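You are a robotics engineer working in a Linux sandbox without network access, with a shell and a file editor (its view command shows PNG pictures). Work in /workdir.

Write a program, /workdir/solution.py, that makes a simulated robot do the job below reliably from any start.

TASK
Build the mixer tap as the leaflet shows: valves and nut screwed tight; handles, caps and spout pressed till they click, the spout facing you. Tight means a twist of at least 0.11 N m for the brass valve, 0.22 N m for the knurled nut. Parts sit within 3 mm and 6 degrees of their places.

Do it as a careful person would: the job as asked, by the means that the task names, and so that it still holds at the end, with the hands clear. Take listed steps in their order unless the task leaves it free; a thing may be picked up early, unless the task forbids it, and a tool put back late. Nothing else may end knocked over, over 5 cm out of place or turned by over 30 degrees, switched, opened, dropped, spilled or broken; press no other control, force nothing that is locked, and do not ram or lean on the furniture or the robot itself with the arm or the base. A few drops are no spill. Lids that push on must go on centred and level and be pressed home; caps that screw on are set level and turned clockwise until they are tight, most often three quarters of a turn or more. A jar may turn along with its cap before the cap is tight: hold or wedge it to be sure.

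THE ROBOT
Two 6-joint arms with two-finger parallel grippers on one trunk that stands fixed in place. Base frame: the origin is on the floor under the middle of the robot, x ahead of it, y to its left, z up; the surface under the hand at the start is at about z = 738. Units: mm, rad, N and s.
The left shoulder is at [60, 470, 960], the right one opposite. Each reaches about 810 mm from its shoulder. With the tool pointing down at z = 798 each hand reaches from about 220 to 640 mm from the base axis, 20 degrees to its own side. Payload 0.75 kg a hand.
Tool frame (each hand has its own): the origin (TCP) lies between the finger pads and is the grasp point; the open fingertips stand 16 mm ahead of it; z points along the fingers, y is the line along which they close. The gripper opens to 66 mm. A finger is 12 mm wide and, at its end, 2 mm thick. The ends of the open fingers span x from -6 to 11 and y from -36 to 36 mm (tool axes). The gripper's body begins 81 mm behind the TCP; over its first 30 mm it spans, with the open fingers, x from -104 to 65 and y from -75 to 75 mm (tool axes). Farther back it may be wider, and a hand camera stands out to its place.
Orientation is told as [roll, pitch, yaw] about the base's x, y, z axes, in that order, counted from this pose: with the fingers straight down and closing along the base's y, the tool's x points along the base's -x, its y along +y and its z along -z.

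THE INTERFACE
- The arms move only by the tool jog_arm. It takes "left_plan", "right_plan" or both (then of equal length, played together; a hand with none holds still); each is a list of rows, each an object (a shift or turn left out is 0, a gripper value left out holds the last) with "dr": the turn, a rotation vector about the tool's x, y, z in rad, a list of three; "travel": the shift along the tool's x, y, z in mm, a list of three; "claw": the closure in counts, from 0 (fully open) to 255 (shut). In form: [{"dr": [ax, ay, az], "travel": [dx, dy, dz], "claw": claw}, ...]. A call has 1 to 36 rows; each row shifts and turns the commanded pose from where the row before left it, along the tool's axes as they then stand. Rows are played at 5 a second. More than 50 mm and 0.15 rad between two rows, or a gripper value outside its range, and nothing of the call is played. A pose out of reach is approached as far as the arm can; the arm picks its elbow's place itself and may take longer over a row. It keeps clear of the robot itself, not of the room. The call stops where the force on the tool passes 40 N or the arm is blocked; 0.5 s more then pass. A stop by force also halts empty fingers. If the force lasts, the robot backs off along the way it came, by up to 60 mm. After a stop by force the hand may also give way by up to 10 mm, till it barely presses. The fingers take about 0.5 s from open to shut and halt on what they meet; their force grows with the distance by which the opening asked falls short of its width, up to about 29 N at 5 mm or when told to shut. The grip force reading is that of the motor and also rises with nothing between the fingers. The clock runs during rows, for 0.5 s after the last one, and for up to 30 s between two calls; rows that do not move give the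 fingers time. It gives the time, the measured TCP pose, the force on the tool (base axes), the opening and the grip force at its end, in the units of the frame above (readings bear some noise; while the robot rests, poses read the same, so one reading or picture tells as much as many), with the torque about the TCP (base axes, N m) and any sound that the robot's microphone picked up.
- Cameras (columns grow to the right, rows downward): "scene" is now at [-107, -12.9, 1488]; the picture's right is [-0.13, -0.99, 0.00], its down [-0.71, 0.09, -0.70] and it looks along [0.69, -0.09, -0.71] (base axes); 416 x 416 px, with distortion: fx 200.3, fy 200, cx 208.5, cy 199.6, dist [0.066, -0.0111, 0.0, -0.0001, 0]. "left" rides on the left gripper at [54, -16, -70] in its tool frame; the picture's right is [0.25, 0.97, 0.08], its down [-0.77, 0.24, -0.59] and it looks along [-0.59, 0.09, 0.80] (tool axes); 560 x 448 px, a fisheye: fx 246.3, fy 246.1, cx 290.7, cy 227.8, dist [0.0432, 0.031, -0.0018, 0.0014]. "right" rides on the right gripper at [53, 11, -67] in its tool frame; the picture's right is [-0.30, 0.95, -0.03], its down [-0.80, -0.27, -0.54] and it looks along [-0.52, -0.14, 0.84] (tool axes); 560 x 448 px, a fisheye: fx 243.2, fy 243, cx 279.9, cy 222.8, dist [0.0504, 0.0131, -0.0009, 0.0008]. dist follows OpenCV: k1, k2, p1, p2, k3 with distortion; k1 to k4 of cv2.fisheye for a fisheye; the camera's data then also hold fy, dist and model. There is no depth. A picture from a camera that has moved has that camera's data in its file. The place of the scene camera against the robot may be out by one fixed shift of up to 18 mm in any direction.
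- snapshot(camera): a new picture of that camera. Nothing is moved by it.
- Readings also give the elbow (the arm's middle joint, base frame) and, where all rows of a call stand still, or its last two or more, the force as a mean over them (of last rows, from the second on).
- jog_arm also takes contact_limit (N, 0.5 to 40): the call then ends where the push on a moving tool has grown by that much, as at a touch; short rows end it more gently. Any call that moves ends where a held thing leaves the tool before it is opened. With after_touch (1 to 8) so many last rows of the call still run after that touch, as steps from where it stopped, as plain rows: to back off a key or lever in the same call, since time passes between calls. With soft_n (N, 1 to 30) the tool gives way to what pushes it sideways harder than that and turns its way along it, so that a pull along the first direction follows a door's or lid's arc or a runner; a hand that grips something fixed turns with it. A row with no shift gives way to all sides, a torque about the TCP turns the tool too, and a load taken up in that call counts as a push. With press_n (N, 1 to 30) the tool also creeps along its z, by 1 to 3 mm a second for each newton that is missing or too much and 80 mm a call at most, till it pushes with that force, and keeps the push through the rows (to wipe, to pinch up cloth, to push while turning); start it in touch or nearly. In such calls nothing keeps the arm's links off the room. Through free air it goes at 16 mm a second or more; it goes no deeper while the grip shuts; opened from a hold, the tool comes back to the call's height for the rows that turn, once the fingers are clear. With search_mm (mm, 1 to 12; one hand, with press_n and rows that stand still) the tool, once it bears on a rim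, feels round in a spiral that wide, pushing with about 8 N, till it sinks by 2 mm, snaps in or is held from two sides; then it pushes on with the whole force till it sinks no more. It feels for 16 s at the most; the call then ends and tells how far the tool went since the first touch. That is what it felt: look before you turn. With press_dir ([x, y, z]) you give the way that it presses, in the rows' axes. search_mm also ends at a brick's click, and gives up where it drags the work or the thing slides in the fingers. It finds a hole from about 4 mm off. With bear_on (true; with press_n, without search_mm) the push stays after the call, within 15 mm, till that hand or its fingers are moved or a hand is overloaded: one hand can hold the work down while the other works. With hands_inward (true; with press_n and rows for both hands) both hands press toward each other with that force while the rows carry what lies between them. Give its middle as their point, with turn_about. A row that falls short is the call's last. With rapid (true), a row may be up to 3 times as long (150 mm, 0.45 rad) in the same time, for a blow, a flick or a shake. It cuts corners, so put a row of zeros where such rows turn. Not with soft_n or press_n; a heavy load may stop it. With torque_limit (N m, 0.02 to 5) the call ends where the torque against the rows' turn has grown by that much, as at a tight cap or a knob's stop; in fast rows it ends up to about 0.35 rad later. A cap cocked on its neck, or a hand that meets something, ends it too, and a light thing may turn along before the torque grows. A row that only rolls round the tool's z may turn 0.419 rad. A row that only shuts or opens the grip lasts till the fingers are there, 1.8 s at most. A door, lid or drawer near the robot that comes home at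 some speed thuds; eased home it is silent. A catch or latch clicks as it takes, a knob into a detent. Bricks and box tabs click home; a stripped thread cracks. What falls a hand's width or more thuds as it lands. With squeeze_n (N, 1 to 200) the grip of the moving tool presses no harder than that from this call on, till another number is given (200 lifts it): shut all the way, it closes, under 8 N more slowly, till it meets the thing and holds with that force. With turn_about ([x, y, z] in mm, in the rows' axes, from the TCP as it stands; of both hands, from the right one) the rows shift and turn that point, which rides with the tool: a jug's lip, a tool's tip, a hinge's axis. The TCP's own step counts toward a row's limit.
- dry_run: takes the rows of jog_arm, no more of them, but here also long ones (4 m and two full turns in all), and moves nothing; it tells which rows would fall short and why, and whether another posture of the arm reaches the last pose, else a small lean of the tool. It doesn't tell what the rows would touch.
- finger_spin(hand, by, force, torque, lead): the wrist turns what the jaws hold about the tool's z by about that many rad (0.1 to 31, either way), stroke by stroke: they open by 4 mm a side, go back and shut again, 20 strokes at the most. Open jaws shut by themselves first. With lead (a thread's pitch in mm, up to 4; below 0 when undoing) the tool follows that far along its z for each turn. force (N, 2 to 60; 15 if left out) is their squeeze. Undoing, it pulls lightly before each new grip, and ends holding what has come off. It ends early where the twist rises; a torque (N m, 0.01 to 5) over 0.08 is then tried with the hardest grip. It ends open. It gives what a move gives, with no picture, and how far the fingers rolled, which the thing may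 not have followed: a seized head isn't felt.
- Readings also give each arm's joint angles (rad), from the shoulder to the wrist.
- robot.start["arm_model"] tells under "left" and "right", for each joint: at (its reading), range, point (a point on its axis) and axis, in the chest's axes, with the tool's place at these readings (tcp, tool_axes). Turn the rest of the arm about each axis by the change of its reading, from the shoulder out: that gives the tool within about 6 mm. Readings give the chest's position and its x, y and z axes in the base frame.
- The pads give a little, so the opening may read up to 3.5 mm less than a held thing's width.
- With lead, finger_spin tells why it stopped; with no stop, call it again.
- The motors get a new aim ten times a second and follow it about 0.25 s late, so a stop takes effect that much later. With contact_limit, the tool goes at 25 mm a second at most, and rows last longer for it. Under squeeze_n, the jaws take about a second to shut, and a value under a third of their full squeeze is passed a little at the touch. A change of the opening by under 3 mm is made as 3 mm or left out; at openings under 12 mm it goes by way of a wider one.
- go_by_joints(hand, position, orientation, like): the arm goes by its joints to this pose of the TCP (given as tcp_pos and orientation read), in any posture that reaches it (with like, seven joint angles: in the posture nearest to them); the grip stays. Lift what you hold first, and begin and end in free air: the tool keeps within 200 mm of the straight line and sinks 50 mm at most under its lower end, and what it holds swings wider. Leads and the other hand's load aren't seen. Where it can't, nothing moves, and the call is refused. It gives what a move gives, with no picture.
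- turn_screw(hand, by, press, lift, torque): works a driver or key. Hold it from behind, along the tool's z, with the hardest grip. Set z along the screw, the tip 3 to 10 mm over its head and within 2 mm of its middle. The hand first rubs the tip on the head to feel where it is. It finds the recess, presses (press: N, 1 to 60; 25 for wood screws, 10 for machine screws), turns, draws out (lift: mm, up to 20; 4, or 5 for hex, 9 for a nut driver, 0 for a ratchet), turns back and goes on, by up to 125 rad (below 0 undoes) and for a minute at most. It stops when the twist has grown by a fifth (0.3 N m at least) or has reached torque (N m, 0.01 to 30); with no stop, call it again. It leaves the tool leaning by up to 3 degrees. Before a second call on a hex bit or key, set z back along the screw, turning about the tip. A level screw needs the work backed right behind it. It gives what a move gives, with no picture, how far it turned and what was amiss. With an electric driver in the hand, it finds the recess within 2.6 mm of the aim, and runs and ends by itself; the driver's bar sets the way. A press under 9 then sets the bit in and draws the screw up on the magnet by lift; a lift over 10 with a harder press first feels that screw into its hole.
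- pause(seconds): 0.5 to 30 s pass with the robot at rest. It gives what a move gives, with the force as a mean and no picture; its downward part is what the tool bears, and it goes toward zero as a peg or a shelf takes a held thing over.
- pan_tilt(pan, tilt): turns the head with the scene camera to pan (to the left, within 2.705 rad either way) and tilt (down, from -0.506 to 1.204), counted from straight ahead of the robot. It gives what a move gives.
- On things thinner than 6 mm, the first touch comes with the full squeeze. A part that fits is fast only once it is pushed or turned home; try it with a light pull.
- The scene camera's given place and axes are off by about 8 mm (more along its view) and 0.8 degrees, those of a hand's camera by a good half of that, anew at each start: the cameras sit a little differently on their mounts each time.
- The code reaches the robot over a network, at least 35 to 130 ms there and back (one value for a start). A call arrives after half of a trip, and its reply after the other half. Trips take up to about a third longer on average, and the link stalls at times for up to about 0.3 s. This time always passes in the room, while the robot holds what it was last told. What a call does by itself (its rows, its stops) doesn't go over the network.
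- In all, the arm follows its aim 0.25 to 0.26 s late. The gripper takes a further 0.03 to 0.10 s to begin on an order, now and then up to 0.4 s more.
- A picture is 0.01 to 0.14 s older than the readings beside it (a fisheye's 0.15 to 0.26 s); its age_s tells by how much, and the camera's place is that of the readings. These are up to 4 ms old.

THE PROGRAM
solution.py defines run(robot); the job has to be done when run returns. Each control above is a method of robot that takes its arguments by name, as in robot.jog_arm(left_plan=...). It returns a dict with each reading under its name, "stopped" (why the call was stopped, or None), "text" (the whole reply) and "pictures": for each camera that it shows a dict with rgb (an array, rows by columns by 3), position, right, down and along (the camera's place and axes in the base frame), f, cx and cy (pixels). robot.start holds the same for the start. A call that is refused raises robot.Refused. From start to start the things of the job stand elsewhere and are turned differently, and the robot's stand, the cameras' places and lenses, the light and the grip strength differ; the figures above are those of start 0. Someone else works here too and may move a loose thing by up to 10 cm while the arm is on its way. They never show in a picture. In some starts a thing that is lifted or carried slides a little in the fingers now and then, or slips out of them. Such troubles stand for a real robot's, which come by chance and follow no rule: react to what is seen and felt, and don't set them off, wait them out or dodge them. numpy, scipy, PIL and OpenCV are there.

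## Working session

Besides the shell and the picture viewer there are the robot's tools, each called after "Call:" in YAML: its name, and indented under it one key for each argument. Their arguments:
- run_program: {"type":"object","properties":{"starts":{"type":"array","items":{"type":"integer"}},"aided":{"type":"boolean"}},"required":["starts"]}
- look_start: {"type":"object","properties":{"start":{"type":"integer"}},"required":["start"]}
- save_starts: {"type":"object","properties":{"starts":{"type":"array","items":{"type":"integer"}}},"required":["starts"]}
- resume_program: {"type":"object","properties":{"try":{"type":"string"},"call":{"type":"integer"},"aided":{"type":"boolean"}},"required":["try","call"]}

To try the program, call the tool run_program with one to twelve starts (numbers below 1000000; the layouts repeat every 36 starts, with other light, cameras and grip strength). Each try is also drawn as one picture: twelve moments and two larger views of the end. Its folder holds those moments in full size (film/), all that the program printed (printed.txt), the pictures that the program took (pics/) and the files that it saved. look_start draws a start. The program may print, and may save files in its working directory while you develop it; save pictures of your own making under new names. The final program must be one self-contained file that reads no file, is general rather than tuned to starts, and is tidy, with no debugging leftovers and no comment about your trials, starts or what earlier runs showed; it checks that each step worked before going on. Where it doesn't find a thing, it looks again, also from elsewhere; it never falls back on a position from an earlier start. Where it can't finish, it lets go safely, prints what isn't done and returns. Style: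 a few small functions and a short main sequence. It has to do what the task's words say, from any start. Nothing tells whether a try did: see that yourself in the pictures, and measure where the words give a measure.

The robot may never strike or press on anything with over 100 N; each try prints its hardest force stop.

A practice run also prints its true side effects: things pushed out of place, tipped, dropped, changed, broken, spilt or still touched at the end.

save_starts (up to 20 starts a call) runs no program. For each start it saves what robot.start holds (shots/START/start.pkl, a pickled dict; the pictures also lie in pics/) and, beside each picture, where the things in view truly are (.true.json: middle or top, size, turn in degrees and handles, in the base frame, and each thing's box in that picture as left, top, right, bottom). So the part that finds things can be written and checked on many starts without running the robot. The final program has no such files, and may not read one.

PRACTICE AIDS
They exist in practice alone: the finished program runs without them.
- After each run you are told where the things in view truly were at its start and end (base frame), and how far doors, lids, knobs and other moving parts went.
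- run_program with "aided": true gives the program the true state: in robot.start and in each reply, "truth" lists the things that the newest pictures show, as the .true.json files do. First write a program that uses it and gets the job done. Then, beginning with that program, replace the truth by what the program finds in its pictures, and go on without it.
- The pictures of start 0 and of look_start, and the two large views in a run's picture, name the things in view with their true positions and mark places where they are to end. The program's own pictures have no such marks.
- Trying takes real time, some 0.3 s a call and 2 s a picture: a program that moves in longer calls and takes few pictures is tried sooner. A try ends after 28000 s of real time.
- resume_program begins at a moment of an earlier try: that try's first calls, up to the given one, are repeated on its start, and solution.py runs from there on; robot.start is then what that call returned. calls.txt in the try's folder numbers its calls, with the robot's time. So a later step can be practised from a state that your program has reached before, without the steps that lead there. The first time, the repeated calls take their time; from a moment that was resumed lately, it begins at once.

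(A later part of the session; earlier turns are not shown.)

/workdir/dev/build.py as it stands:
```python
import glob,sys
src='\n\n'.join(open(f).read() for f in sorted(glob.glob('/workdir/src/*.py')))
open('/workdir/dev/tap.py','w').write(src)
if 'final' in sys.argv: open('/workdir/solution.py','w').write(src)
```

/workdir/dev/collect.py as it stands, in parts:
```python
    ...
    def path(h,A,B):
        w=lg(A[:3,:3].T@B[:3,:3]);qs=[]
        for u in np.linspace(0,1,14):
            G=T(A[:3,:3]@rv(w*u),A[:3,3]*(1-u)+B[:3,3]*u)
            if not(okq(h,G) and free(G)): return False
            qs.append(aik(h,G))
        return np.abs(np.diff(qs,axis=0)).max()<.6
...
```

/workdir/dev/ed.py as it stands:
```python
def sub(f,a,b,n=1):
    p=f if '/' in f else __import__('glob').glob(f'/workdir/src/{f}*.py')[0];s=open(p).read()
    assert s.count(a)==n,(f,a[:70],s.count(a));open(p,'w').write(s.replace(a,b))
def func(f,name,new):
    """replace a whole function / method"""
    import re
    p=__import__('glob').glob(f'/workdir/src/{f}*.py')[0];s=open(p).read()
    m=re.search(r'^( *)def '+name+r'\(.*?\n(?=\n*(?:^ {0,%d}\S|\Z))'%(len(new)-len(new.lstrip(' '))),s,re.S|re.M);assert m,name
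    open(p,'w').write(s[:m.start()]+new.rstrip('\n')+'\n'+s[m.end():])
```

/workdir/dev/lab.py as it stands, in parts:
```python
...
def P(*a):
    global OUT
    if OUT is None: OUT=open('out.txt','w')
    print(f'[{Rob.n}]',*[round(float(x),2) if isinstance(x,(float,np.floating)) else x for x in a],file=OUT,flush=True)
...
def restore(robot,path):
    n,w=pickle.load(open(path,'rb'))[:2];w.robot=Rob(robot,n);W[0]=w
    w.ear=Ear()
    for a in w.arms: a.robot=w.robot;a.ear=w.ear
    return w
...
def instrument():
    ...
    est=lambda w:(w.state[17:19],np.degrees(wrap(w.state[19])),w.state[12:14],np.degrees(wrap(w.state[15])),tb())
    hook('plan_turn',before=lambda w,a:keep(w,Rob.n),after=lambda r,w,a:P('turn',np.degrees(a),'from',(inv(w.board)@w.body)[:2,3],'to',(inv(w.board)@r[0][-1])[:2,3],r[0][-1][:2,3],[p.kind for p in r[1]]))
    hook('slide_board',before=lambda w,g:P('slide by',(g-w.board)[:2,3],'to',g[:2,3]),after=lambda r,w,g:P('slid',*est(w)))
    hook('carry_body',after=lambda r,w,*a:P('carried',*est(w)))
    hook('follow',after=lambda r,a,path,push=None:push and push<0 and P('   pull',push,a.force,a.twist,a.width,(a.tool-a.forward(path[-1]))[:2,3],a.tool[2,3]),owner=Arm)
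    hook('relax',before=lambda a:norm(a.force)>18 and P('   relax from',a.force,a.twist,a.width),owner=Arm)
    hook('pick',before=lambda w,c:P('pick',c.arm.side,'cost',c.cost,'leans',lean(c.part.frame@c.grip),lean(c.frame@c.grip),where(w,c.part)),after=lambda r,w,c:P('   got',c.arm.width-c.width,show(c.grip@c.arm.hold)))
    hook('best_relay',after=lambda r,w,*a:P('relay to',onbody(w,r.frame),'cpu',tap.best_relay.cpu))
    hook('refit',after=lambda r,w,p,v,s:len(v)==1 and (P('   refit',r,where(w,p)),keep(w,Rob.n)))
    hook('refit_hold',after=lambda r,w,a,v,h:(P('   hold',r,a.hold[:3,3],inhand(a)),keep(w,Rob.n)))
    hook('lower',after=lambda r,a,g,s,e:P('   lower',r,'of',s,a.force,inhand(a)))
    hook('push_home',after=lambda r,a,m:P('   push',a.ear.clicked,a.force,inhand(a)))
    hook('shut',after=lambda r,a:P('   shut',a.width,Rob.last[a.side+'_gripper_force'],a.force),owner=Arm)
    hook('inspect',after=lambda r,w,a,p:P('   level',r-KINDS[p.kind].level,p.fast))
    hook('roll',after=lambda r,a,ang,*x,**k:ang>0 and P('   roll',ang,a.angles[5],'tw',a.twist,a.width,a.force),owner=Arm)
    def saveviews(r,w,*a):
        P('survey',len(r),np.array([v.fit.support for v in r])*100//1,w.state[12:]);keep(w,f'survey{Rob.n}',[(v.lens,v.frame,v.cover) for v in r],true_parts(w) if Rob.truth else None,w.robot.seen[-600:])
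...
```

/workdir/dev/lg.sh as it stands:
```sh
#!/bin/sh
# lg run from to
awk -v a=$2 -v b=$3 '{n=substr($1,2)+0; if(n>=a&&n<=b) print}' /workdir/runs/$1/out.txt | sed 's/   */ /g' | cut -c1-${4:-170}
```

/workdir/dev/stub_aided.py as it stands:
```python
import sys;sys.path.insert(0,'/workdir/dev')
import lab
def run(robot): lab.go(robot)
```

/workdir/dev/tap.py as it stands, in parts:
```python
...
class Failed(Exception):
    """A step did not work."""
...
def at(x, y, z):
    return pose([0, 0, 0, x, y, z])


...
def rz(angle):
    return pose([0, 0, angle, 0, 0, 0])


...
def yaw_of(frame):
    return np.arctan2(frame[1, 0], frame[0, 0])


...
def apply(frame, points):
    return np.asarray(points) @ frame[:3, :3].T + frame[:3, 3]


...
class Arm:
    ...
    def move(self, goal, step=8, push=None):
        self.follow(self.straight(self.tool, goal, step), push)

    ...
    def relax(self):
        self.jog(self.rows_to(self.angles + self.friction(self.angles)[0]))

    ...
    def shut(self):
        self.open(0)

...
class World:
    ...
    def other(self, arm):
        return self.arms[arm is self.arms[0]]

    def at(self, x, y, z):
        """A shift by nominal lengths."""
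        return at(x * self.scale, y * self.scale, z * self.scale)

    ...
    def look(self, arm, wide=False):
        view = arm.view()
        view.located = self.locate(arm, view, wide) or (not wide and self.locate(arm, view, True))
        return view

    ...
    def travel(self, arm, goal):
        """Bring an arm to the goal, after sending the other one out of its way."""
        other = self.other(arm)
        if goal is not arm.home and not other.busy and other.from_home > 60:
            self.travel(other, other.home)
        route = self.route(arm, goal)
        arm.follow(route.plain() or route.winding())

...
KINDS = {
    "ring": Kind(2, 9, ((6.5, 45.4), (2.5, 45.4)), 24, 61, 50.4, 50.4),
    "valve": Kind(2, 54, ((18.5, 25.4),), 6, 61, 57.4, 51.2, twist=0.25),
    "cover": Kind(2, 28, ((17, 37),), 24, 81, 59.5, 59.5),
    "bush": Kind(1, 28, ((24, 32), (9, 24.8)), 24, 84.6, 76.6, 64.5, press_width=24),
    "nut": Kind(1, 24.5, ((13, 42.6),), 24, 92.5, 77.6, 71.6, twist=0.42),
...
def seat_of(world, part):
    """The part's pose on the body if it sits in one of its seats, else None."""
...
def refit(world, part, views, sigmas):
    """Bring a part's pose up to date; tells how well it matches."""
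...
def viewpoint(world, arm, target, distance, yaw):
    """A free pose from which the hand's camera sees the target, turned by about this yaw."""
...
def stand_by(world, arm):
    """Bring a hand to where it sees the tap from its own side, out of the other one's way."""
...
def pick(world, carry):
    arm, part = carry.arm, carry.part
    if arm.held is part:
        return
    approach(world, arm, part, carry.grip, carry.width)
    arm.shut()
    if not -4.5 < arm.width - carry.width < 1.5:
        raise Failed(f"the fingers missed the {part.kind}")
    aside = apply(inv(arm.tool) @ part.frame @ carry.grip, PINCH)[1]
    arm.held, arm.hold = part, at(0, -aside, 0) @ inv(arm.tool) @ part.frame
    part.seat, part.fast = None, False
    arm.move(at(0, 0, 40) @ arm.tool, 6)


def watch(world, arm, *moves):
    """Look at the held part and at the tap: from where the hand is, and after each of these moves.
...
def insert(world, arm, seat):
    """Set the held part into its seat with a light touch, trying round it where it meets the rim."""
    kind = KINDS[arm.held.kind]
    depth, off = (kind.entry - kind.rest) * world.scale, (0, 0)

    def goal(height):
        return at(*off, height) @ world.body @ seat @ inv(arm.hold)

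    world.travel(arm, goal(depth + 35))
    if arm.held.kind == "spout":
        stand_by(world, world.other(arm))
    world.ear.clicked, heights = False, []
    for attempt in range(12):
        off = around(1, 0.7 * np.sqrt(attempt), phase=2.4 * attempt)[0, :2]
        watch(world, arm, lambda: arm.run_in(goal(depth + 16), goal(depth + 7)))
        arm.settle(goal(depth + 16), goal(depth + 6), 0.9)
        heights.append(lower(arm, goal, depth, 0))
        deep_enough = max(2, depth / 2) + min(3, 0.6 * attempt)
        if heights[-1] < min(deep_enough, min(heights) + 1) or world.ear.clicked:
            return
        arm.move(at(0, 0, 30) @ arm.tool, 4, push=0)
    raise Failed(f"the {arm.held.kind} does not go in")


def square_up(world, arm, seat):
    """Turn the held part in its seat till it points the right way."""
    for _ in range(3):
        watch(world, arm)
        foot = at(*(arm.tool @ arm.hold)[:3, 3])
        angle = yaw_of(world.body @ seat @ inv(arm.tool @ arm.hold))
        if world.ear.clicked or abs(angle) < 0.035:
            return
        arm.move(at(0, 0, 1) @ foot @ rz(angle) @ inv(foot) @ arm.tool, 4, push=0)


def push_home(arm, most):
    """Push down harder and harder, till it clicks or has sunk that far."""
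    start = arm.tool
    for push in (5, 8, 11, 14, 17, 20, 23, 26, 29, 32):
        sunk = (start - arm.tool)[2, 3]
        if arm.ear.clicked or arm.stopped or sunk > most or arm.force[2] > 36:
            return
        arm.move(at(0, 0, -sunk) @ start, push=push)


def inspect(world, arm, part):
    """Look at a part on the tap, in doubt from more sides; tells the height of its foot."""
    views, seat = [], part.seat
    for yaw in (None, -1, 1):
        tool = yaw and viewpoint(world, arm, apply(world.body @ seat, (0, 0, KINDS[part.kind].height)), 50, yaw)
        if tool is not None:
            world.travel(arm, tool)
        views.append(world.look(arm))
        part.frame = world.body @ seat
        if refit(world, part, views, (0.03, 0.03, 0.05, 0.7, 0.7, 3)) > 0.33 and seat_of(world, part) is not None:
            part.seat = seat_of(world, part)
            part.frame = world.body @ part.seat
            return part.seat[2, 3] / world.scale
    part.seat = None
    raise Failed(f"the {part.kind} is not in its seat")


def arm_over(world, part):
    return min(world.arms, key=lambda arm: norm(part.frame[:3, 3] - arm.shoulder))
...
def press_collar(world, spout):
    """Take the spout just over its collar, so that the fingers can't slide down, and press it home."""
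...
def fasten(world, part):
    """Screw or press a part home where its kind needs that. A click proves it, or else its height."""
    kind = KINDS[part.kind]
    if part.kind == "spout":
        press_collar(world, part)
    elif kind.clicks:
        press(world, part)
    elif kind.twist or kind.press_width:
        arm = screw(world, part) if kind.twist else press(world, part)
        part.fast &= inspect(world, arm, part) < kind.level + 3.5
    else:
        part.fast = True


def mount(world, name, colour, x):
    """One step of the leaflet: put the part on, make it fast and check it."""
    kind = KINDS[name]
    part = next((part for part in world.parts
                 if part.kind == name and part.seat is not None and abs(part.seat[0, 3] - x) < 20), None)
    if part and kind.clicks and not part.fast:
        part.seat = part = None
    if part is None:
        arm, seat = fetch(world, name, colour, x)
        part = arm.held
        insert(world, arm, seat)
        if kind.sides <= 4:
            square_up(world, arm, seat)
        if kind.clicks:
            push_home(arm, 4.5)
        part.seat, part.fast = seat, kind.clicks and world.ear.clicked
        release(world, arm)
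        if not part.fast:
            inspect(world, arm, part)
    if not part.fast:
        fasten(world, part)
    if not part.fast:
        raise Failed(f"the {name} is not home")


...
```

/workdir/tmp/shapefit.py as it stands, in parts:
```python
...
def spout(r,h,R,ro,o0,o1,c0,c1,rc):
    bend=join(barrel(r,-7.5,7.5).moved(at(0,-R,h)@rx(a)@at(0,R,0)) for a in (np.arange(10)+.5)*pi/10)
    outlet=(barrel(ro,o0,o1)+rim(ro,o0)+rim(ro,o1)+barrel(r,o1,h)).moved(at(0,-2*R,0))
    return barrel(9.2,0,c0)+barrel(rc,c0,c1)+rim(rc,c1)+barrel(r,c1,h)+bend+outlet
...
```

View /workdir/tmp/a.png

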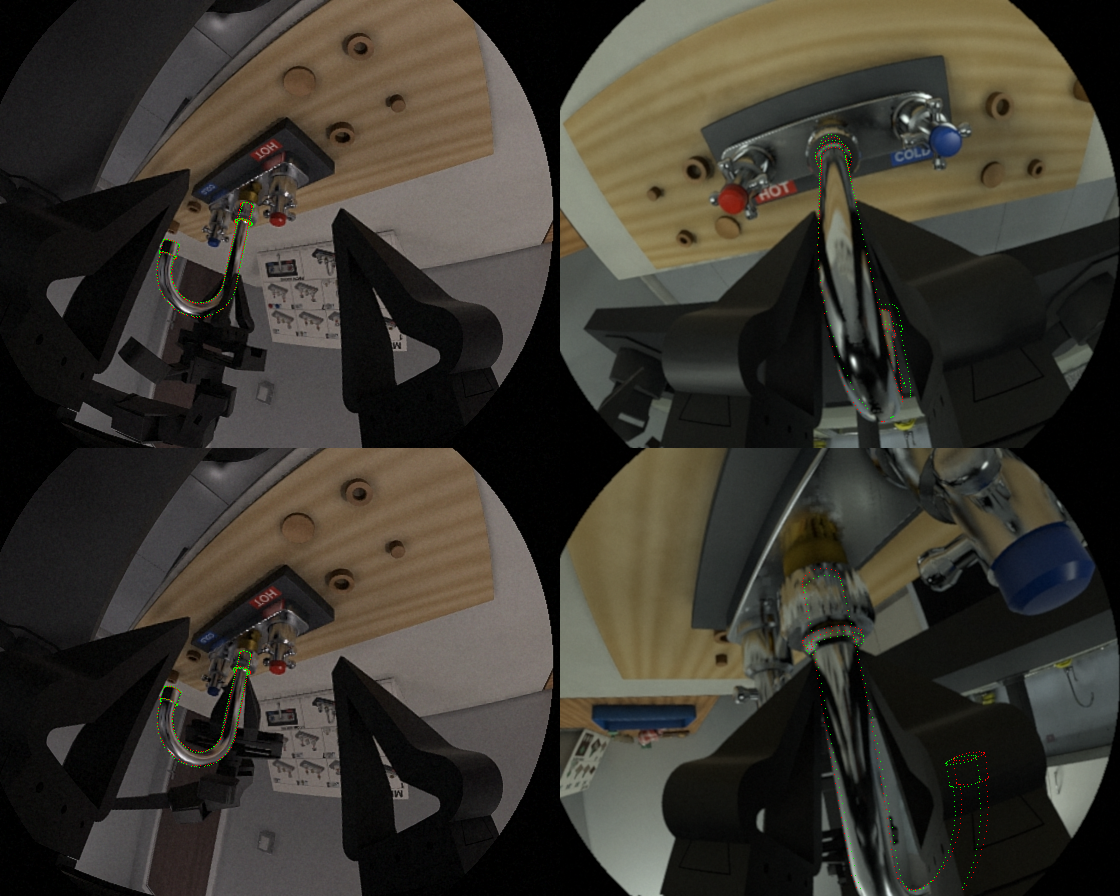

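```bash
cd /workdir; python - <<'E'
import sys;sys.path.insert(0,'dev')
from ed import *
func('i','square_up','''def swivel(world, arm, seat):
    """Turn the held part in its seat to point the right way; False if it already does, or is fast."""
    foot = at(*(arm.tool @ arm.hold)[:3, 3])
    angle = yaw_of(world.body @ seat @ inv(arm.tool @ arm.hold))
    if world.ear.clicked or abs(angle) < 0.03:
        return False
    arm.move(at(0, 0, 1) @ foot @ rz(angle) @ inv(foot) @ arm.tool, 4, push=0)
    return True


def square_up(world, arm, seat):
    """Look and swivel by turns, where the held part has to point a certain way."""
    for _ in range(3 if KINDS[arm.held.kind].sides <= 4 and not world.ear.clicked else 0):
        watch(world, arm)
        if not swivel(world, arm, seat):
            return
''')
func('i','push_home','''def push_home(arm, most):
    """Push down harder and harder, till it clicks or has sunk that far; tells how far it sank."""
    start = arm.tool
    for push in range(5, 33, 3):
        sunk = (start - arm.tool)[2, 3]
        if arm.ear.clicked or arm.stopped or sunk > most or arm.force[2] > 36:
            return
        arm.move(at(0, 0, -sunk) @ start, push=push)
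'''.replace('; tells how far it sank',''))
func('i','inspect','''def inspect(world, arm, part):
    """Look at a part on the tap, at the spout or in doubt from more sides; tells the height of its foot."""
    views, seat = [], part.seat
    for yaw in (None, -1, 1):
        tool = yaw and viewpoint(world, arm, apply(world.body @ seat, (0, 0, KINDS[part.kind].height)), 50, yaw)
        if tool is not None:
            world.travel(arm, tool)
        views.append(world.look(arm))
        if part.kind == "spout" and len(views) < 3:
            continue
        part.frame = world.body @ seat
        if refit(world, part, views, (0.03, 0.03, 0.08, 0.7, 0.7, 3)) > 0.33 and seat_of(world, part) is not None:
            part.seat = seat_of(world, part)
            part.frame = world.body @ part.seat
            return part.seat[2, 3] / world.scale
    part.seat = None
    raise Failed(f"the {part.kind} is not in its seat")
''')
sub('i','''    stand_by(world, world.other(arm))
    arm.shut()
    arm.held, arm.hold = spout, inv(arm.tool) @ spout.frame
    for _ in range(3):
        if not world.ear.clicked:
            square_up(world, arm, seat)
            push_home(arm, 6)
            arm.relax()
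''','''    arm.shut()
    arm.held, arm.hold = spout, inv(arm.tool) @ spout.frame
    for _ in range(2):
        swivel(world, arm, seat)
    push_home(arm, 6)
''')
sub('i','''        if kind.sides <= 4:
            square_up(world, arm, seat)
        if kind.clicks:
            push_home(arm, 4.5)
''','''        if kind.clicks:
            square_up(world, arm, seat)
            push_home(arm, 4.5)
            arm.relax()
            square_up(world, arm, seat)
''')
sub('/workdir/dev/lab.py',"len(v)==1 and (P","len(v)<=3 and (P")
E
python dev/build.py; cat > solution.py <<'E'
import sys;sys.path.insert(0,'/workdir/dev')
import lab,tap
from tap import *
def run(robot):
    lab.instrument();w=lab.restore(robot,'/workdir/runs/041_start116/state_827.pkl');sp=[p for p in w.parts if p.kind=='spout'][0]
    sp.seat=w.at(0,0,69.5)
    tap.inspect(w,w.arms[1],sp);tap.press_collar(w,sp);lab.P(sp.fast);tap.inspect(w,w.arms[1],sp)
E
```

```text
(no output)
```

Call:
resume_program:
  try: "041_start116"
  call: 827
  aided: true

```text
start 116: the program ran to its end; ended at 1721 s after 27 calls; force stops 0; side effects: tap board was pushed out of place; picture: runs/042_start116/film.png
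truly, at the start (base frame, mm): tap body middle [463.0, -92.0, 785.0], turned -87.0 degrees; trim ring middle [373.0, 75.0, 756.0], turned -91.0 degrees; valve cover middle [567.0, -94.0, 758.0], turned -30.0 degrees; trim ring middle [369.0, -290.0, 756.0], turned -91.0 degrees; valve cover middle [410.0, 234.0, 758.0], turned 41.0 degrees; nylon bush middle [354.0, 229.0, 758.0], turned 106.0 degrees; brass valve middle [584.0, -172.0, 755.0], turned -2.0 degrees; cross handle middle [426.0, -336.0, 756.0], turned 64.0 degrees; red cap middle [374.0, 152.0, 759.0], turned -91.0 degrees; brass valve middle [307.0, -445.0, 746.0], turned 76.0 degrees; cross handle middle [521.0, -331.0, 756.0], turned -126.0 degrees; blue cap middle [368.0, -367.0, 759.0], turned -91.0 degrees; knurled nut middle [490.0, 127.0, 756.0], turned -111.0 degrees; curved spout middle [429.0, -440.0, 834.0], turned -91.0 degrees; tap parts board middle [462.0, -109.0, 753.0], turned -91.0 degrees
truly, at the end (base frame, mm): tap body middle [390.0, -44.0, 785.0], turned -86.0 degrees; trim ring middle [385.0, 32.0, 797.0], turned -91.0 degrees; valve cover middle [385.0, 32.0, 815.0], turned -14.0 degrees; trim ring middle [395.0, -120.0, 797.0], turned -89.0 degrees; valve cover middle [395.0, -121.0, 815.0], turned 113.0 degrees; nylon bush middle [390.0, -44.0, 820.0], turned 167.0 degrees; cross handle middle [395.0, -121.0, 841.0], turned 93.0 degrees; red cap middle [385.0, 33.0, 856.0], turned -92.0 degrees; cross handle middle [385.0, 33.0, 841.0], turned -86.0 degrees; blue cap middle [395.0, -121.0, 856.0], turned -68.0 degrees; knurled nut middle [390.0, -44.0, 825.0], turned 36.0 degrees; curved spout middle [345.0, -49.0, 900.0], turned -83.0 degrees; tap parts board middle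 [390.0, -61.0, 753.0], turned -90.0 degrees; blue tray middle [527.0, 670.0, 752.0], turned -95.0 degrees
```

```bash
cd /workdir; dev/lg.sh $(ls runs | tail -1) 0 3000
```

```text
[830] refit 0.61 spout [ 1. -0.4 68.6] y6 t0.6 T[ 4.9 -49.3 67.6] y6 t1
[830] level 0.07 False
[832] winding 72
[839] shut 17.2 32.4 [5.9 3.8 0.5]
[845] >> jog_arm heard: snap
[845] push True [-2.8 -2.8 19.5] spout [ 0.6 0.2 67.7] y-0 t0.2 T[ 0.8 -48. 67.6] y3 t1
[845] relax from [-2.8 -2.8 19.5] 0.0 17.2
[848] True
[854] refit 0.54 spout [ 0.6 -0.4 66.9] y3 t0.3 T[ 1.9 -47. 68.6] y3 t0
[854] level -1.59 True
```

```bash
cd /workdir; cp dev/stub_aided.py solution.py
```

```text
(no output)
```

Call:
run_program:
  starts: [104,117,122,129,138,131]
  aided: true

```text
start 104: the program ran to its end; ended at 1770 s after 885 calls; force stops 0; side effects: none; picture: runs/043_start104/film.png
truly, at the start (base frame, mm): tap body middle [579.0, -61.0, 801.0], turned 97.0 degrees; trim ring middle [418.0, 145.0, 771.0], turned -88.0 degrees; valve cover middle [550.0, 103.0, 772.0], turned -154.0 degrees; trim ring middle [435.0, -230.0, 771.0], turned -88.0 degrees; valve cover middle [616.0, -226.0, 772.0], turned 56.0 degrees; nylon bush middle [580.0, 173.0, 772.0], turned 61.0 degrees; brass valve middle [399.0, -72.0, 770.0], turned 85.0 degrees; cross handle middle [466.0, 270.0, 771.0], turned -176.0 degrees; red cap middle [415.0, 224.0, 773.0], turned -88.0 degrees; brass valve middle [383.0, -276.0, 770.0], turned -155.0 degrees; cross handle middle [405.0, -362.0, 771.0], turned 5.0 degrees; blue cap middle [438.0, -309.0, 773.0], turned -88.0 degrees; knurled nut middle [539.0, 325.0, 771.0], turned -57.0 degrees; curved spout middle [504.0, -380.0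, 851.0], turned -88.0 degrees; tap parts board middle [520.0, -38.0, 768.0], turned -88.0 degrees
truly, at the end (base frame, mm): tap body middle [577.0, -61.0, 801.0], turned -89.0 degrees; trim ring middle [577.0, 19.0, 813.0], turned -121.0 degrees; valve cover middle [577.0, 19.0, 832.0], turned -163.0 degrees; trim ring middle [578.0, -140.0, 813.0], turned -77.0 degrees; valve cover middle [578.0, -140.0, 832.0], turned 73.0 degrees; cross handle middle [577.0, 19.0, 858.0], turned -180.0 degrees; red cap middle [577.0, 19.0, 874.0], turned -115.0 degrees; cross handle middle [578.0, -140.0, 858.0], turned 90.0 degrees; blue cap middle [578.0, -140.0, 874.0], turned -56.0 degrees; knurled nut middle [577.0, -61.0, 842.0], turned -55.0 degrees; curved spout middle [531.0, -62.0, 919.0], turned -88.0 degrees

start 117: the program ran to its end; ended at 1916 s after 919 calls; force stops 1, the hardest at 46 N; side effects: none; picture: runs/043_start117/film.png
truly, at the start (base frame, mm): tap body middle [499.0, -28.0, 792.0], turned 110.0 degrees; trim ring middle [371.0, 137.0, 764.0], turned -86.0 degrees; valve cover middle [521.0, 149.0, 765.0], turned -11.0 degrees; trim ring middle [393.0, -215.0, 764.0], turned -86.0 degrees; valve cover middle [314.0, -59.0, 759.0], turned -148.0 degrees; nylon bush middle [453.0, 354.0, 754.0], turned 122.0 degrees; brass valve middle [326.0, -104.0, 753.0], turned 139.0 degrees; cross handle middle [478.0, 227.0, 764.0], turned -154.0 degrees; red cap middle [366.0, 211.0, 766.0], turned -173.0 degrees; brass valve middle [350.0, -269.0, 762.0], turned -121.0 degrees; cross handle middle [587.0, -340.0, 764.0], turned 10.0 degrees; blue cap middle [398.0, -289.0, 766.0], turned -86.0 degrees; knurled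 nut middle [533.0, 352.0, 758.0], turned -147.0 degrees; curved spout middle [462.0, -355.0, 839.0], turned -86.0 degrees; tap parts board middle [470.0, -33.0, 760.0], turned -86.0 degrees
truly, at the end (base frame, mm): tap body middle [540.0, -31.0, 792.0], turned -92.0 degrees; trim ring middle [542.0, 43.0, 804.0], turned -103.0 degrees; valve cover middle [543.0, 44.0, 821.0], turned -21.0 degrees; trim ring middle [539.0, -105.0, 804.0], turned -70.0 degrees; valve cover middle [539.0, -105.0, 821.0], turned -62.0 degrees; cross handle middle [542.0, 43.0, 846.0], turned 177.0 degrees; red cap middle [542.0, 43.0, 860.0], turned 161.0 degrees; cross handle middle [538.0, -105.0, 846.0], turned -3.0 degrees; blue cap middle [538.0, -105.0, 860.0], turned -144.0 degrees; knurled nut middle [540.0, -31.0, 830.0], turned -80.0 degrees; curved spout middle [496.0, -33.0, 903.0], turned -88.0 degrees; blue tray middle [514.0, 717.0, 760.0], turned -74.0 degrees

start 122: the program ran to its end; ended at 1393 s after 691 calls; force stops 1, the hardest at 42 N; side effects: none; picture: runs/043_start122/film.png
truly, at the start (base frame, mm): tap body middle [498.0, 9.0, 793.0], turned 6.0 degrees; trim ring middle [363.0, 208.0, 764.0], turned -90.0 degrees; valve cover middle [456.0, 381.0, 766.0], turned 172.0 degrees; trim ring middle [363.0, -155.0, 764.0], turned -90.0 degrees; valve cover middle [569.0, 367.0, 766.0], turned 52.0 degrees; nylon bush middle [424.0, 295.0, 766.0], turned -40.0 degrees; brass valve middle [588.0, 159.0, 763.0], turned 85.0 degrees; cross handle middle [568.0, 210.0, 764.0], turned -122.0 degrees; red cap middle [363.0, 285.0, 766.0], turned -90.0 degrees; brass valve middle [421.0, -206.0, 763.0], turned -162.0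 degrees; cross handle middle [558.0, -224.0, 764.0], turned -16.0 degrees; blue cap middle [363.0, -231.0, 766.0], turned -90.0 degrees; knurled nut middle [319.0, -79.0, 764.0], turned 160.0 degrees; curved spout middle [424.0, -303.0, 842.0], turned -90.0 degrees; tap parts board middle [454.0, 27.0, 761.0], turned -90.0 degrees
truly, at the end (base frame, mm): tap body middle [499.0, 11.0, 793.0], turned -91.0 degrees; trim ring middle [500.0, 88.0, 805.0], turned -105.0 degrees; valve cover middle [498.0, -66.0, 823.0], turned 118.0 degrees; valve cover middle [500.0, 87.0, 823.0], turned 12.0 degrees; cross handle middle [500.0, 88.0, 849.0], turned -180.0 degrees; cross handle middle [498.0, -65.0, 849.0], turned -90.0 degrees; knurled nut middle [499.0, 11.0, 833.0], turned 98.0 degrees; curved spout middle [454.0, 11.0, 907.0], turned -90.0 degrees

start 129: the program ran to its end; ended at 1624 s after 795 calls; force stops 2, the hardest at 40 N; side effects: none; picture: runs/043_start129/film.png
truly, at the start (base frame, mm): tap body middle [508.0, 55.0, 791.0], turned -4.0 degrees; trim ring middle [447.0, 216.0, 761.0], turned -52.0 degrees; valve cover middle [635.0, 179.0, 763.0], turned 95.0 degrees; trim ring middle [436.0, -159.0, 761.0], turned -91.0 degrees; valve cover middle [432.0, -64.0, 763.0], turned 139.0 degrees; nylon bush middle [473.0, 401.0, 763.0], turned 141.0 degrees; brass valve middle [576.0, 234.0, 760.0], turned -35.0 degrees; cross handle middle [628.0, 383.0, 761.0], turned 78.0 degrees; red cap middle [441.0, 295.0, 764.0], turned 8.0 degrees; brass valve middle [514.0, -231.0, 760.0], turned 152.0 degrees; cross handle middle [646.0, -266.0, 761.0], turned -69.0 degrees; blue cap middle [435.0, -238.0, 764.0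], turned -91.0 degrees; knurled nut middle [527.0, 393.0, 761.0], turned -37.0 degrees; curved spout middle [498.0, -313.0, 842.0], turned -91.0 degrees; tap parts board middle [532.0, 28.0, 758.0], turned -91.0 degrees
truly, at the end (base frame, mm): tap body middle [518.0, 48.0, 791.0], turned -91.0 degrees; trim ring middle [519.0, 127.0, 804.0], turned -66.0 degrees; valve cover middle [519.0, 127.0, 822.0], turned 83.0 degrees; trim ring middle [517.0, -31.0, 804.0], turned -68.0 degrees; valve cover middle [518.0, -31.0, 822.0], turned 133.0 degrees; cross handle middle [519.0, 127.0, 849.0], turned 1.0 degrees; cross handle middle [517.0, -31.0, 849.0], turned -2.0 degrees; knurled nut middle [518.0, 48.0, 832.0], turned 21.0 degrees; curved spout middle [471.0, 49.0, 910.0], turned -91.0 degrees

start 138: the program ran to its end; ended at 1677 s after 813 calls; force stops 1, the hardest at 49 N; side effects: none; picture: runs/043_start138/film.png
truly, at the start (base frame, mm): tap body middle [547.0, -82.0, 789.0], turned -169.0 degrees; trim ring middle [444.0, 92.0, 761.0], turned -97.0 degrees; valve cover middle [567.0, 107.0, 762.0], turned 85.0 degrees; trim ring middle [402.0, -261.0, 761.0], turned -97.0 degrees; valve cover middle [495.0, 247.0, 762.0], turned -109.0 degrees; nylon bush middle [618.0, 223.0, 762.0], turned -116.0 degrees; brass valve middle [499.0, -210.0, 759.0], turned -92.0 degrees; cross handle middle [558.0, 190.0, 761.0], turned -70.0 degrees; red cap middle [452.0, 167.0, 763.0], turned -97.0 degrees; brass valve middle [423.0, 13.0, 759.0], turned 134.0 degrees; cross handle middle [618.0, -374.0, 761.0], turned 92.0 degrees; blue cap middle [394.0, -335.0, 763.0], turned -97.0 degrees; knurled nut middle [381.0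, -156.0, 760.0], turned 55.0 degrees; curved spout middle [445.0, -412.0, 837.0], turned -97.0 degrees; tap parts board middle [511.0, -95.0, 757.0], turned -97.0 degrees
truly, at the end (base frame, mm): tap body middle [546.0, -99.0, 789.0], turned -90.0 degrees; trim ring middle [546.0, -23.0, 801.0], turned -120.0 degrees; valve cover middle [545.0, -24.0, 818.0], turned 78.0 degrees; trim ring middle [547.0, -174.0, 801.0], turned -84.0 degrees; valve cover middle [548.0, -174.0, 818.0], turned 178.0 degrees; cross handle middle [545.0, -24.0, 844.0], turned -87.0 degrees; red cap middle [545.0, -24.0, 858.0], turned -125.0 degrees; cross handle middle [547.0, -174.0, 844.0], turned 180.0 degrees; blue cap middle [547.0, -174.0, 858.0], turned -150.0 degrees; knurled nut middle [546.0, -99.0, 828.0], turned 143.0 degrees; curved spout middle [502.0, -100.0, 901.0], turned -89.0 degrees

start 131: the program ran to its end; ended at 1687 s after 774 calls; force stops 1, the hardest at 42 N; side effects: none; picture: runs/043_start131/film.png
truly, at the start (base frame, mm): tap body middle [402.0, -37.0, 790.0], turned -86.0 degrees; trim ring middle [298.0, 130.0, 761.0], turned -86.0 degrees; valve cover middle [522.0, -63.0, 762.0], turned 170.0 degrees; trim ring middle [326.0, -237.0, 761.0], turned -86.0 degrees; valve cover middle [313.0, -125.0, 762.0], turned 117.0 degrees; nylon bush middle [487.0, 227.0, 762.0], turned -33.0 degrees; brass valve middle [312.0, 42.0, 759.0], turned -167.0 degrees; cross handle middle [385.0, 366.0, 749.0], turned -40.0 degrees; red cap middle [293.0, 207.0, 763.0], turned -42.0 degrees; brass valve middle [510.0, -112.0, 759.0], turned 102.0 degrees; cross handle middle [540.0, -279.0, 761.0], turned 61.0 degrees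; blue cap middle [331.0, -315.0, 763.0], turned 166.0 degrees; knurled nut middle [290.0, 335.0, 756.0], turned 112.0 degrees; curved spout middle [399.0, -383.0, 839.0], turned -86.0 degrees; tap parts board middle [404.0, -47.0, 757.0], turned -86.0 degrees
truly, at the end (base frame, mm): tap body middle [401.0, -40.0, 790.0], turned -86.0 degrees; trim ring middle [396.0, 37.0, 802.0], turned -86.0 degrees; valve cover middle [396.0, 38.0, 820.0], turned -175.0 degrees; trim ring middle [407.0, -117.0, 802.0], turned -75.0 degrees; valve cover middle [407.0, -117.0, 820.0], turned 113.0 degrees; cross handle middle [396.0, 38.0, 846.0], turned -85.0 degrees; red cap middle [396.0, 38.0, 861.0], turned -45.0 degrees; cross handle middle [407.0, -117.0, 846.0], turned 5.0 degrees; blue cap middle [407.0, -117.0, 861.0], turned 53.0 degrees; knurled nut middle [401.0, -40.0, 830.0], turned -25.0 degrees; curved spout middle [356.0, -44.0, 906.0], turned -85.0 degrees
```

```bash
cd /workdir; n=$(ls runs | tail -1 | cut -c1-3); python dev/sum.py runs/${n}_*
```

```text
##### 043_start104 grip 33.1
   [70] found 13 spo0 cov55 han49 han51 bus68 cov53 rin64 rin68 nut57 val55t90 val62t90 cap87 cap94 cpu 32
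 |[70]body slid turn138 relay R. turn138 turn36 |[168]ring R. lv1 |[191]ring R. lv1 |[216]valve R50/40. lv7 lv1 tw0.3 |[292]valve R30/60. lv6 lv-0 tw0.32 |[394]cover R. lv-1 |[423]cover R. lv-1 |[449]bush R20/20. lv14 pushF38 lv0 |[496]nut R40/40. lv5 lv-1 tw0.49 |[614]handle
   [630] !! Trouble: the spout did not swing.
   [690] found 13 spo0 cap87 cap86 han53 han52 cpu 12
 |[690]handle R20/20. pushT13 y-1t2 |[723]handle R. pushT25 y-1t0 |[756]cap R. pushT19 |[789]cap R. pushT22 |[819]spout R. pushT18 y1t0 slid
   [885] END t 1770.1 cpu 119.65
##### 043_start117 grip 33.0
   [70] found 13 spo0 cov55t22 han51 rin66 han56 rin71 cov57 bus61 nut56t17 val64t80 val61t90 cap88 cap94 cpu 31
 |[70]body relay L12/10. relay L. relay L. relay R. slid turn138 turn23 |[226]ring R. lv1 |[249]ring R. lv2 |[272]valve relay R. R50/40... lv7 lv1 tw0.35 |[393]valve relay R. R50/40.. lv6 lv-1 tw0.35 |[514]cover R. lv-0 |[543]cover R20/20. lv0 |[571]bush R. lv12
   [617]    >> jog_arm stopped in row 3 (right hand):  at 46 N 
 pushF4 lv0 |[622]nut R. lv7 lv-1 tw0.52 |[708]handle R. pushT20 y-1t0 |[739]handle R. pushT14 y-1t0 |[767]cap R. pushT25 |[795]cap R20/20. pushT12 |[820]spout R. pushF22 y1t0 lv-2 y2t1 wind pushT21 y4t0
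   [888]    >> jog_arm right hand out of reach, approached as far as the arm can: row 10 (row 10: joint 5 at its end (1 is at the shoulder); short by 6.0
 slid
   [919] END t 1915.6 cpu 160.85
##### 043_start122 grip 32.8
   [70] found 13 spo0 han53 bus70 nut60 rin65 han51 cov57 rin68 cov58 val61t90 val56t90 cap91 cap92 cpu 36
 |[70]body slid turn-96 |[124]ring L. lv2 |[152]ring L. lv0 |[181]valve L30/60. lv6 lv0 tw0.37 |[257]valve L30/60. lv6 lv2 tw0.33 |[337]cover L. lv-1 |[362]cover L. lv-2 |[387]bush L. lv11
   [429]    >> jog_arm stopped in row 3 (left hand):  at 42 N 
 pushF5 lv-0 |[434]nut L. lv5 lv-1 tw0.51 |[518]handle L. pushT14 y2t0 |[546]handle R30/30. pushT11 y1t0 |[577]cap L. pushT13 |[601]cap L. pushT10 |[629]spout L41/40. pushT14 y1t0 slid
   [691] END t 1392.8 cpu 91.7
##### 043_start129 grip 32.7
   [70] found 13 spo0 bus66 han59 cov55 rin73 nut65 rin71 han55 cov59 val61t90 val62t90 cap87 cap93 cpu 35
 |[70]body slid turn-86 |[126]ring L. lv1 |[151]ring L. lv1 |[177]valve L30/60. lv6 lv-1 tw0.41 |[254]valve relay L40/20. L50/40. lv5 lv-0 tw0.29 |[346]cover L. lv-2 |[371]cover L. lv-2 |[398]bush L.. lv16
   [444]    >> jog_arm stopped in row 3 (left hand):  at 40 N 
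 pushF5 lv-0 |[449]nut L. lv5 lv0 tw0.5 |[529]handle L. pushT25 y1t0 |[559]handle relay R wind. L40/40. pushT13 y-2t0 |[616]cap L. pushT13 |[643]cap L20/20. pushT11 |[669]spout L51/50
   [679]    >> jog_arm stopped in row 12 (left hand):  at 40 N 
   [679] !! Trouble: the arm met something.
   [738] found 13 spo0(BAD d8 t3) cpu 7
 |[738]spout L51/50. pushT19 y-1t0 slid
   [795] END t 1623.7 cpu 143.46
##### 043_start131 grip 33.2
   [70] found 13 spo0 cov56 nut58t26 rin62 rin69 han54 cov54 han47 bus61 val55t90 val60t90 cap87 cap91 cpu 35
 |[70]body |[70]ring L. lv1 |[94]ring R. lv1 |[120]valve relay L. L50/40. lv7 lv0 tw0.44 |[224]valve relay R. R50/40. lv8 lv1 tw0.31 |[334]cover R20/20. lv-0 |[363]cover R. lv-1 |[387]bush L20/20. lv13
   [430]    >> jog_arm stopped in row 3 (right hand):  at 42 N 
 pushF7 lv-1 |[435]nut L10/20. lv5 lv-1 tw0.5 |[520]handle L... pushT13 y1t0 |[578]handle R. pushT19 y1t0 |[609]cap L... pushT19 |[672]cap R. pushT18 |[700]spout R13/10.... pushT20 y1t0
   [774] END t 1687.1 cpu 134.94
##### 043_start138 grip 28.9
   [70] found 13 spo0 han50 nut65 bus68 cov57 rin66 rin66 cov48 han46 val53t90 val56t90 cap87 cap94 cpu 32
 |[70]body slid turn79 relay R. turn79 |[142]ring R. lv1 |[165]ring R. lv3 |[188]valve R40/50. lv5 lv-0 tw0.35 |[262]valve R30/60. lv6 lv0 tw0.26 |[349]cover R. lv-2 |[379]cover R20/20. lv-1 |[407]bush R30/30. lv13
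   [447]    >> jog_arm stopped in row 3 (right hand):  at 49 N 
 pushF5 lv0 |[452]nut R. lv5 lv-0 tw0.49 |[540]handle R20/20........ pushT18 y3t0 |[648]handle R. pushT19 y0t0 |[687]cap R. pushT21 |[714]cap R20/20. pushT17 |[743]spout R. pushT18 y1t0 slid
   [813] END t 1677.0 cpu 113.11
```

```bash
cd /workdir; dev/lg.sh 043_start129 669 795; echo; dev/lg.sh 043_start138 540 648; echo;  dev/lg.sh 043_start104 614 692
```

```text
[669] == spout 0 t 1364.3
[669] pick left cost 18.11 leans 51 50 spout [357.3 32.1 1.8] y-1 t3.1 T[356.8 -22.4 -2. ] y0 t3
[672] refit 0.69 spout [358.6 32.2 1.7] y1 t3.2 T[356.8 -22.4 -2. ] y0 t3
[674] refit 0.62 spout [359.8 31.5 1.7] y2 t3.1 T[356.8 -22.4 -2. ] y0 t3
[677] shut 17.6 33.1 [-6.6 8.3 1.4]
[678] got -0.39 [-0. -0. 0.2 0. -0.1 0.2]
[679] >> jog_arm stopped in row 12 (left hand): the force on the tool passed its limit at 40 N (the readings are from after the stop)
[679] !! Trouble: the arm met something.
[738] survey 26 [75. 53. 66. 63. 72. 64. 74. 72. 69. 70. 70. 77. 75. 70. 71. 69. 69. 67. 66. 77. 78. 65. 71. 70. 73. 74.] [441.1 181.1 749.9 -1.6 1. 426.6 196.5 -1.6]
[738] found 13 spo0(BAD d8 t3) cpu 7
[738] == spout 0 t 1490.1
[738] pick left cost 7.14 leans 51 50 spout [361.6 33.6 1.7] y2 t3.1 T[-326. -128.9 172. ] y236 t50
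[738] got 0.0 [-0. -0. 0. -0. 0. 0.]
[743] hold 0.54 [-79.8 -1.5 95.8] spout [ 5.5 5.1 132.5] y-3 t3.0 T[ -1.8 -44.5 128.5] y-5 t2
[746] hold 0.53 [-80. -0.8 96.4] spout [ 1.4 0.1 102.7] y-1 t0.4 T[ -0.8 -45.5 103.2] y-2 t0
[755] lower -0.12 of 26.19 [-0.7 0.4 8.3] spout [ 0.8 1.4 69.4] y0 t0.4 T[ -0.8 -45.5 69.8] y-1 t1
[757] hold 0.5 [-79.8 0.2 96.6] spout [ 1.6 0.4 69.6] y-0 t0.5 T[ -0.8 -45.5 69.8] y-1 t1
[761] >> jog_arm heard: snap
[761] push True [-5.5 4.2 19. ] spout [ 2.2 -1.4 68.4] y1 t1.1 T[ -0.8 -46.5 68.8] y-1 t0
[761] relax from [-5.5 4.2 19. ] -0.05 17.6
[765] slide by [ 91.7 -154. ] to [533.6 26.8]
[779] shut 32.8 33.1 [ 0.6 -1. 6.2]
[780] shut 26.3 32.8 [1.1 1.2 4.2]
[781] relax from [-14.1 10.6 4.4] 0.28 32.2
[793] slid [520. 48.7] -90.4 [533. 35.5] -91.39 [([518.0, 48.0], -91.0, 0), ([532.0, 37.0], -91.0, 0)]
[795] END t 1623.7 cpu 143.46

[540] refit 0.62 nut [-0.6 -0.2 71.3] y-175 t0.6 T[ 0. 0. 71.7] y233 t0
[540] level -0.27 True
[540] == handle -80 t 1101.5
[540] pick right cost 1.84 leans 20 20 handle [-300.8 13.2 -0. ] y109 t0.0 T[-300.7 11.8 0. ] y20 t0
[543] refit 0.57 handle [-301.5 14. -0. ] y111 t0.6 T[-300.7 11.8 0. ] y20 t0
[547] refit 0.54 handle [-301.8 14.2 0. ] y109 t0.7 T[-300.7 11.8 0. ] y20 t0
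[552] shut 21.9 28.7 [-3.5 -4.8 0.2]
[553] got -0.48 [-1. -0.9 0.7 0.1 0.3 -0. ]
[555] hold 0.58 [ 8.8 0.2 26.7] handle [-79.4 -2.6 143.3] y89 t0.6 T[-80.2 -1.1 142.3] y0 t1
[557] hold 0.48 [10.2 0.4 29.6] handle [-80. -2.9 106.9] y91 t0.4 T[-81.3 -1.1 105.9] y1 t1
[564] lower 8.54 of 14.92 [-7.1 -6.2 8. ] handle [-79.9 -0.1 98.2] y90 t0.3 T[-81.3 0. 92. ] y0 t8
[566] hold 0.67 [12.2 0.3 28.8] handle [-77.7 0.9 132.2] y89 t6.8 T[-80.2 2.1 127.3] y0 t7
[568] hold 0.65 [12.4 0.3 28.6] handle [-79.6 -0.3 112.5] y90 t0.3 T[-81.3 0. 111.3] y1 t0
[576] lower 8.76 of 14.92 [-7.8 -6.4 9.5] handle [-80.9 1.3 98.4] y90 t0.6 T[-81.3 0. 92. ] y1 t9
[578] hold 0.59 [14.5 0.3 26.7] handle [-80.7 -0.1 133.1] y88 t7.7 T[-83.5 1.1 127.3] y1 t8
[580] hold 0.59 [14.6 0.2 26.7] handle [-77.9 1. 111.9] y89 t0.1 T[-80.2 1.1 111.3] y1 t0
[587] lower 8.94 of 14.92 [-10.2 -7.4 10. ] handle [-80.2 1.1 98.6] y90 t0.4 T[-81.3 0. 92. ] y1 t10
[589] hold 0.54 [16.7 0.2 24.2] handle [-77.9 0.5 133.6] y88 t8.5 T[-81.3 2.1 127.3] y1 t9
[591] hold 0.55 [16.6 0.1 24.4] handle [-82.6 1.9 112.8] y89 t0.8 T[-85.6 2.1 112.3] y2 t0
[598] lower 15.97 of 14.92 [1.3 0. 8.2] handle [-81.8 4.3 106.1] y90 t1.0 T[-84.5 4.3 104.9] y2 t2
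[600] hold 0.49 [16.9 0.2 23.8] handle [-82.9 5.4 141.1] y90 t0.8 T[-85.6 6.4 140.2] y3 t1
[602] hold 0.5 [16.9 0.2 23.7] handle [-79.5 1.6 112.7] y89 t0.4 T[-82.4 2.1 111.3] y2 t1
[609] lower 16.12 of 14.92 [5.3 1.7 1.2] handle [-80.8 0.8 106.3] y90 t0.6 T[-83.5 1.1 103.8] y3 t3
[611] hold 0.45 [17.2 0.1 23.5] handle [-83.5 1. 140.8] y91 t0.6 T[-85.6 2.1 139.1] y4 t2
[613] hold 0.48 [17.3 0. 23.6] handle [-79.4 3. 112.6] y90 t0.6 T[-81.3 4.3 111.3] y3 t2
[618] lower 15.98 of 14.92 [-5.1 -3.8 6.6] handle [-79.8 3.9 106.1] y90 t0.6 T[-82.4 5.3 105.9] y3 t1
[620] hold 0.48 [17.4 0.1 23.4] handle [-81.8 5.2 140.2] y90 t0.8 T[-83.5 6.4 140.2] y3 t1
[622] hold 0.49 [17.3 0. 23.5] handle [-81. 0.7 112.2] y90 t0.5 T[-82.4 2.1 111.3] y3 t1
[627] lower 15.89 of 14.92 [3.7 0.7 2.2] handle [-82.8 0. 106. ] y90 t0.5 T[-84.5 1.1 105.9] y3 t1
[629] hold 0.47 [17.2 0.2 23.7] handle [-85.1 2.4 140.2] y90 t0.9 T[-86.7 4.3 140.2] y3 t1
[631] hold 0.5 [17.2 0.1 23.8] handle [-78. 2. 112.1] y90 t0.5 T[-79.2 2.1 111.3] y3 t1
[639] lower 0.62 of 14.92 [-2.1 -1. 10.3] handle [-79.4 0.1 89.7] y90 t0.6 T[-80.2 0. 89.9] y3 t0
[640] hold 0.53 [17.6 0. 23.5] handle [-79.4 -0.2 88.8] y90 t0.8 T[-80.2 0. 89.9] y3 t0
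[644] >> jog_arm heard: snap
[644] push True [-6.4 -4.8 18.6] handle [-79.4 -0.1 87.7] y90 t0.9 T[-80.2 0. 88.8] y3 t0
[644] relax from [-6.4 -4.8 18.6] 0.1 21.8
[648] == handle 80 t 1326.3
[648] pick right cost 0.06 leans 0 0 handle [303.7 78.9 -0. ] y93 t0.0 T[303.9 74.9 0. ] y182 t0

[614] refit 0.55 nut [ 0. -0.3 70.5] y47 t1.0 T[-0. 0. 71.8] y34 t0
[614] level -1.13 True
[614] == handle -80 t 1220.3
[630] refit 0.32 spout [327.3 -28.6 2.1] y83 t2.8 T[376. -46.5 -3. ] y68 t3
[630] !! Trouble: the spout did not swing.
[690] survey 26 [67. 65. 69. 69. 69. 64. 74. 64. 65. 69. 66. 67. 67. 67. 66. 68. 65. 67. 56. 73. 72. 67. 66. 66. 68. 58.] [ 438.5 -253.9 756.6 -1.5 1. 496.2 -264.6 -1.6]
[690] found 13 spo0 cap87 cap86 han53 han52 cpu 12
[690] == handle -80 t 1360.1
[690] pick right cost 1.84 leans 20 20 handle [-323.9 -111.4 0. ] y90 t0.0 T[-328.7 -108. 0. ] y-87 t0
```

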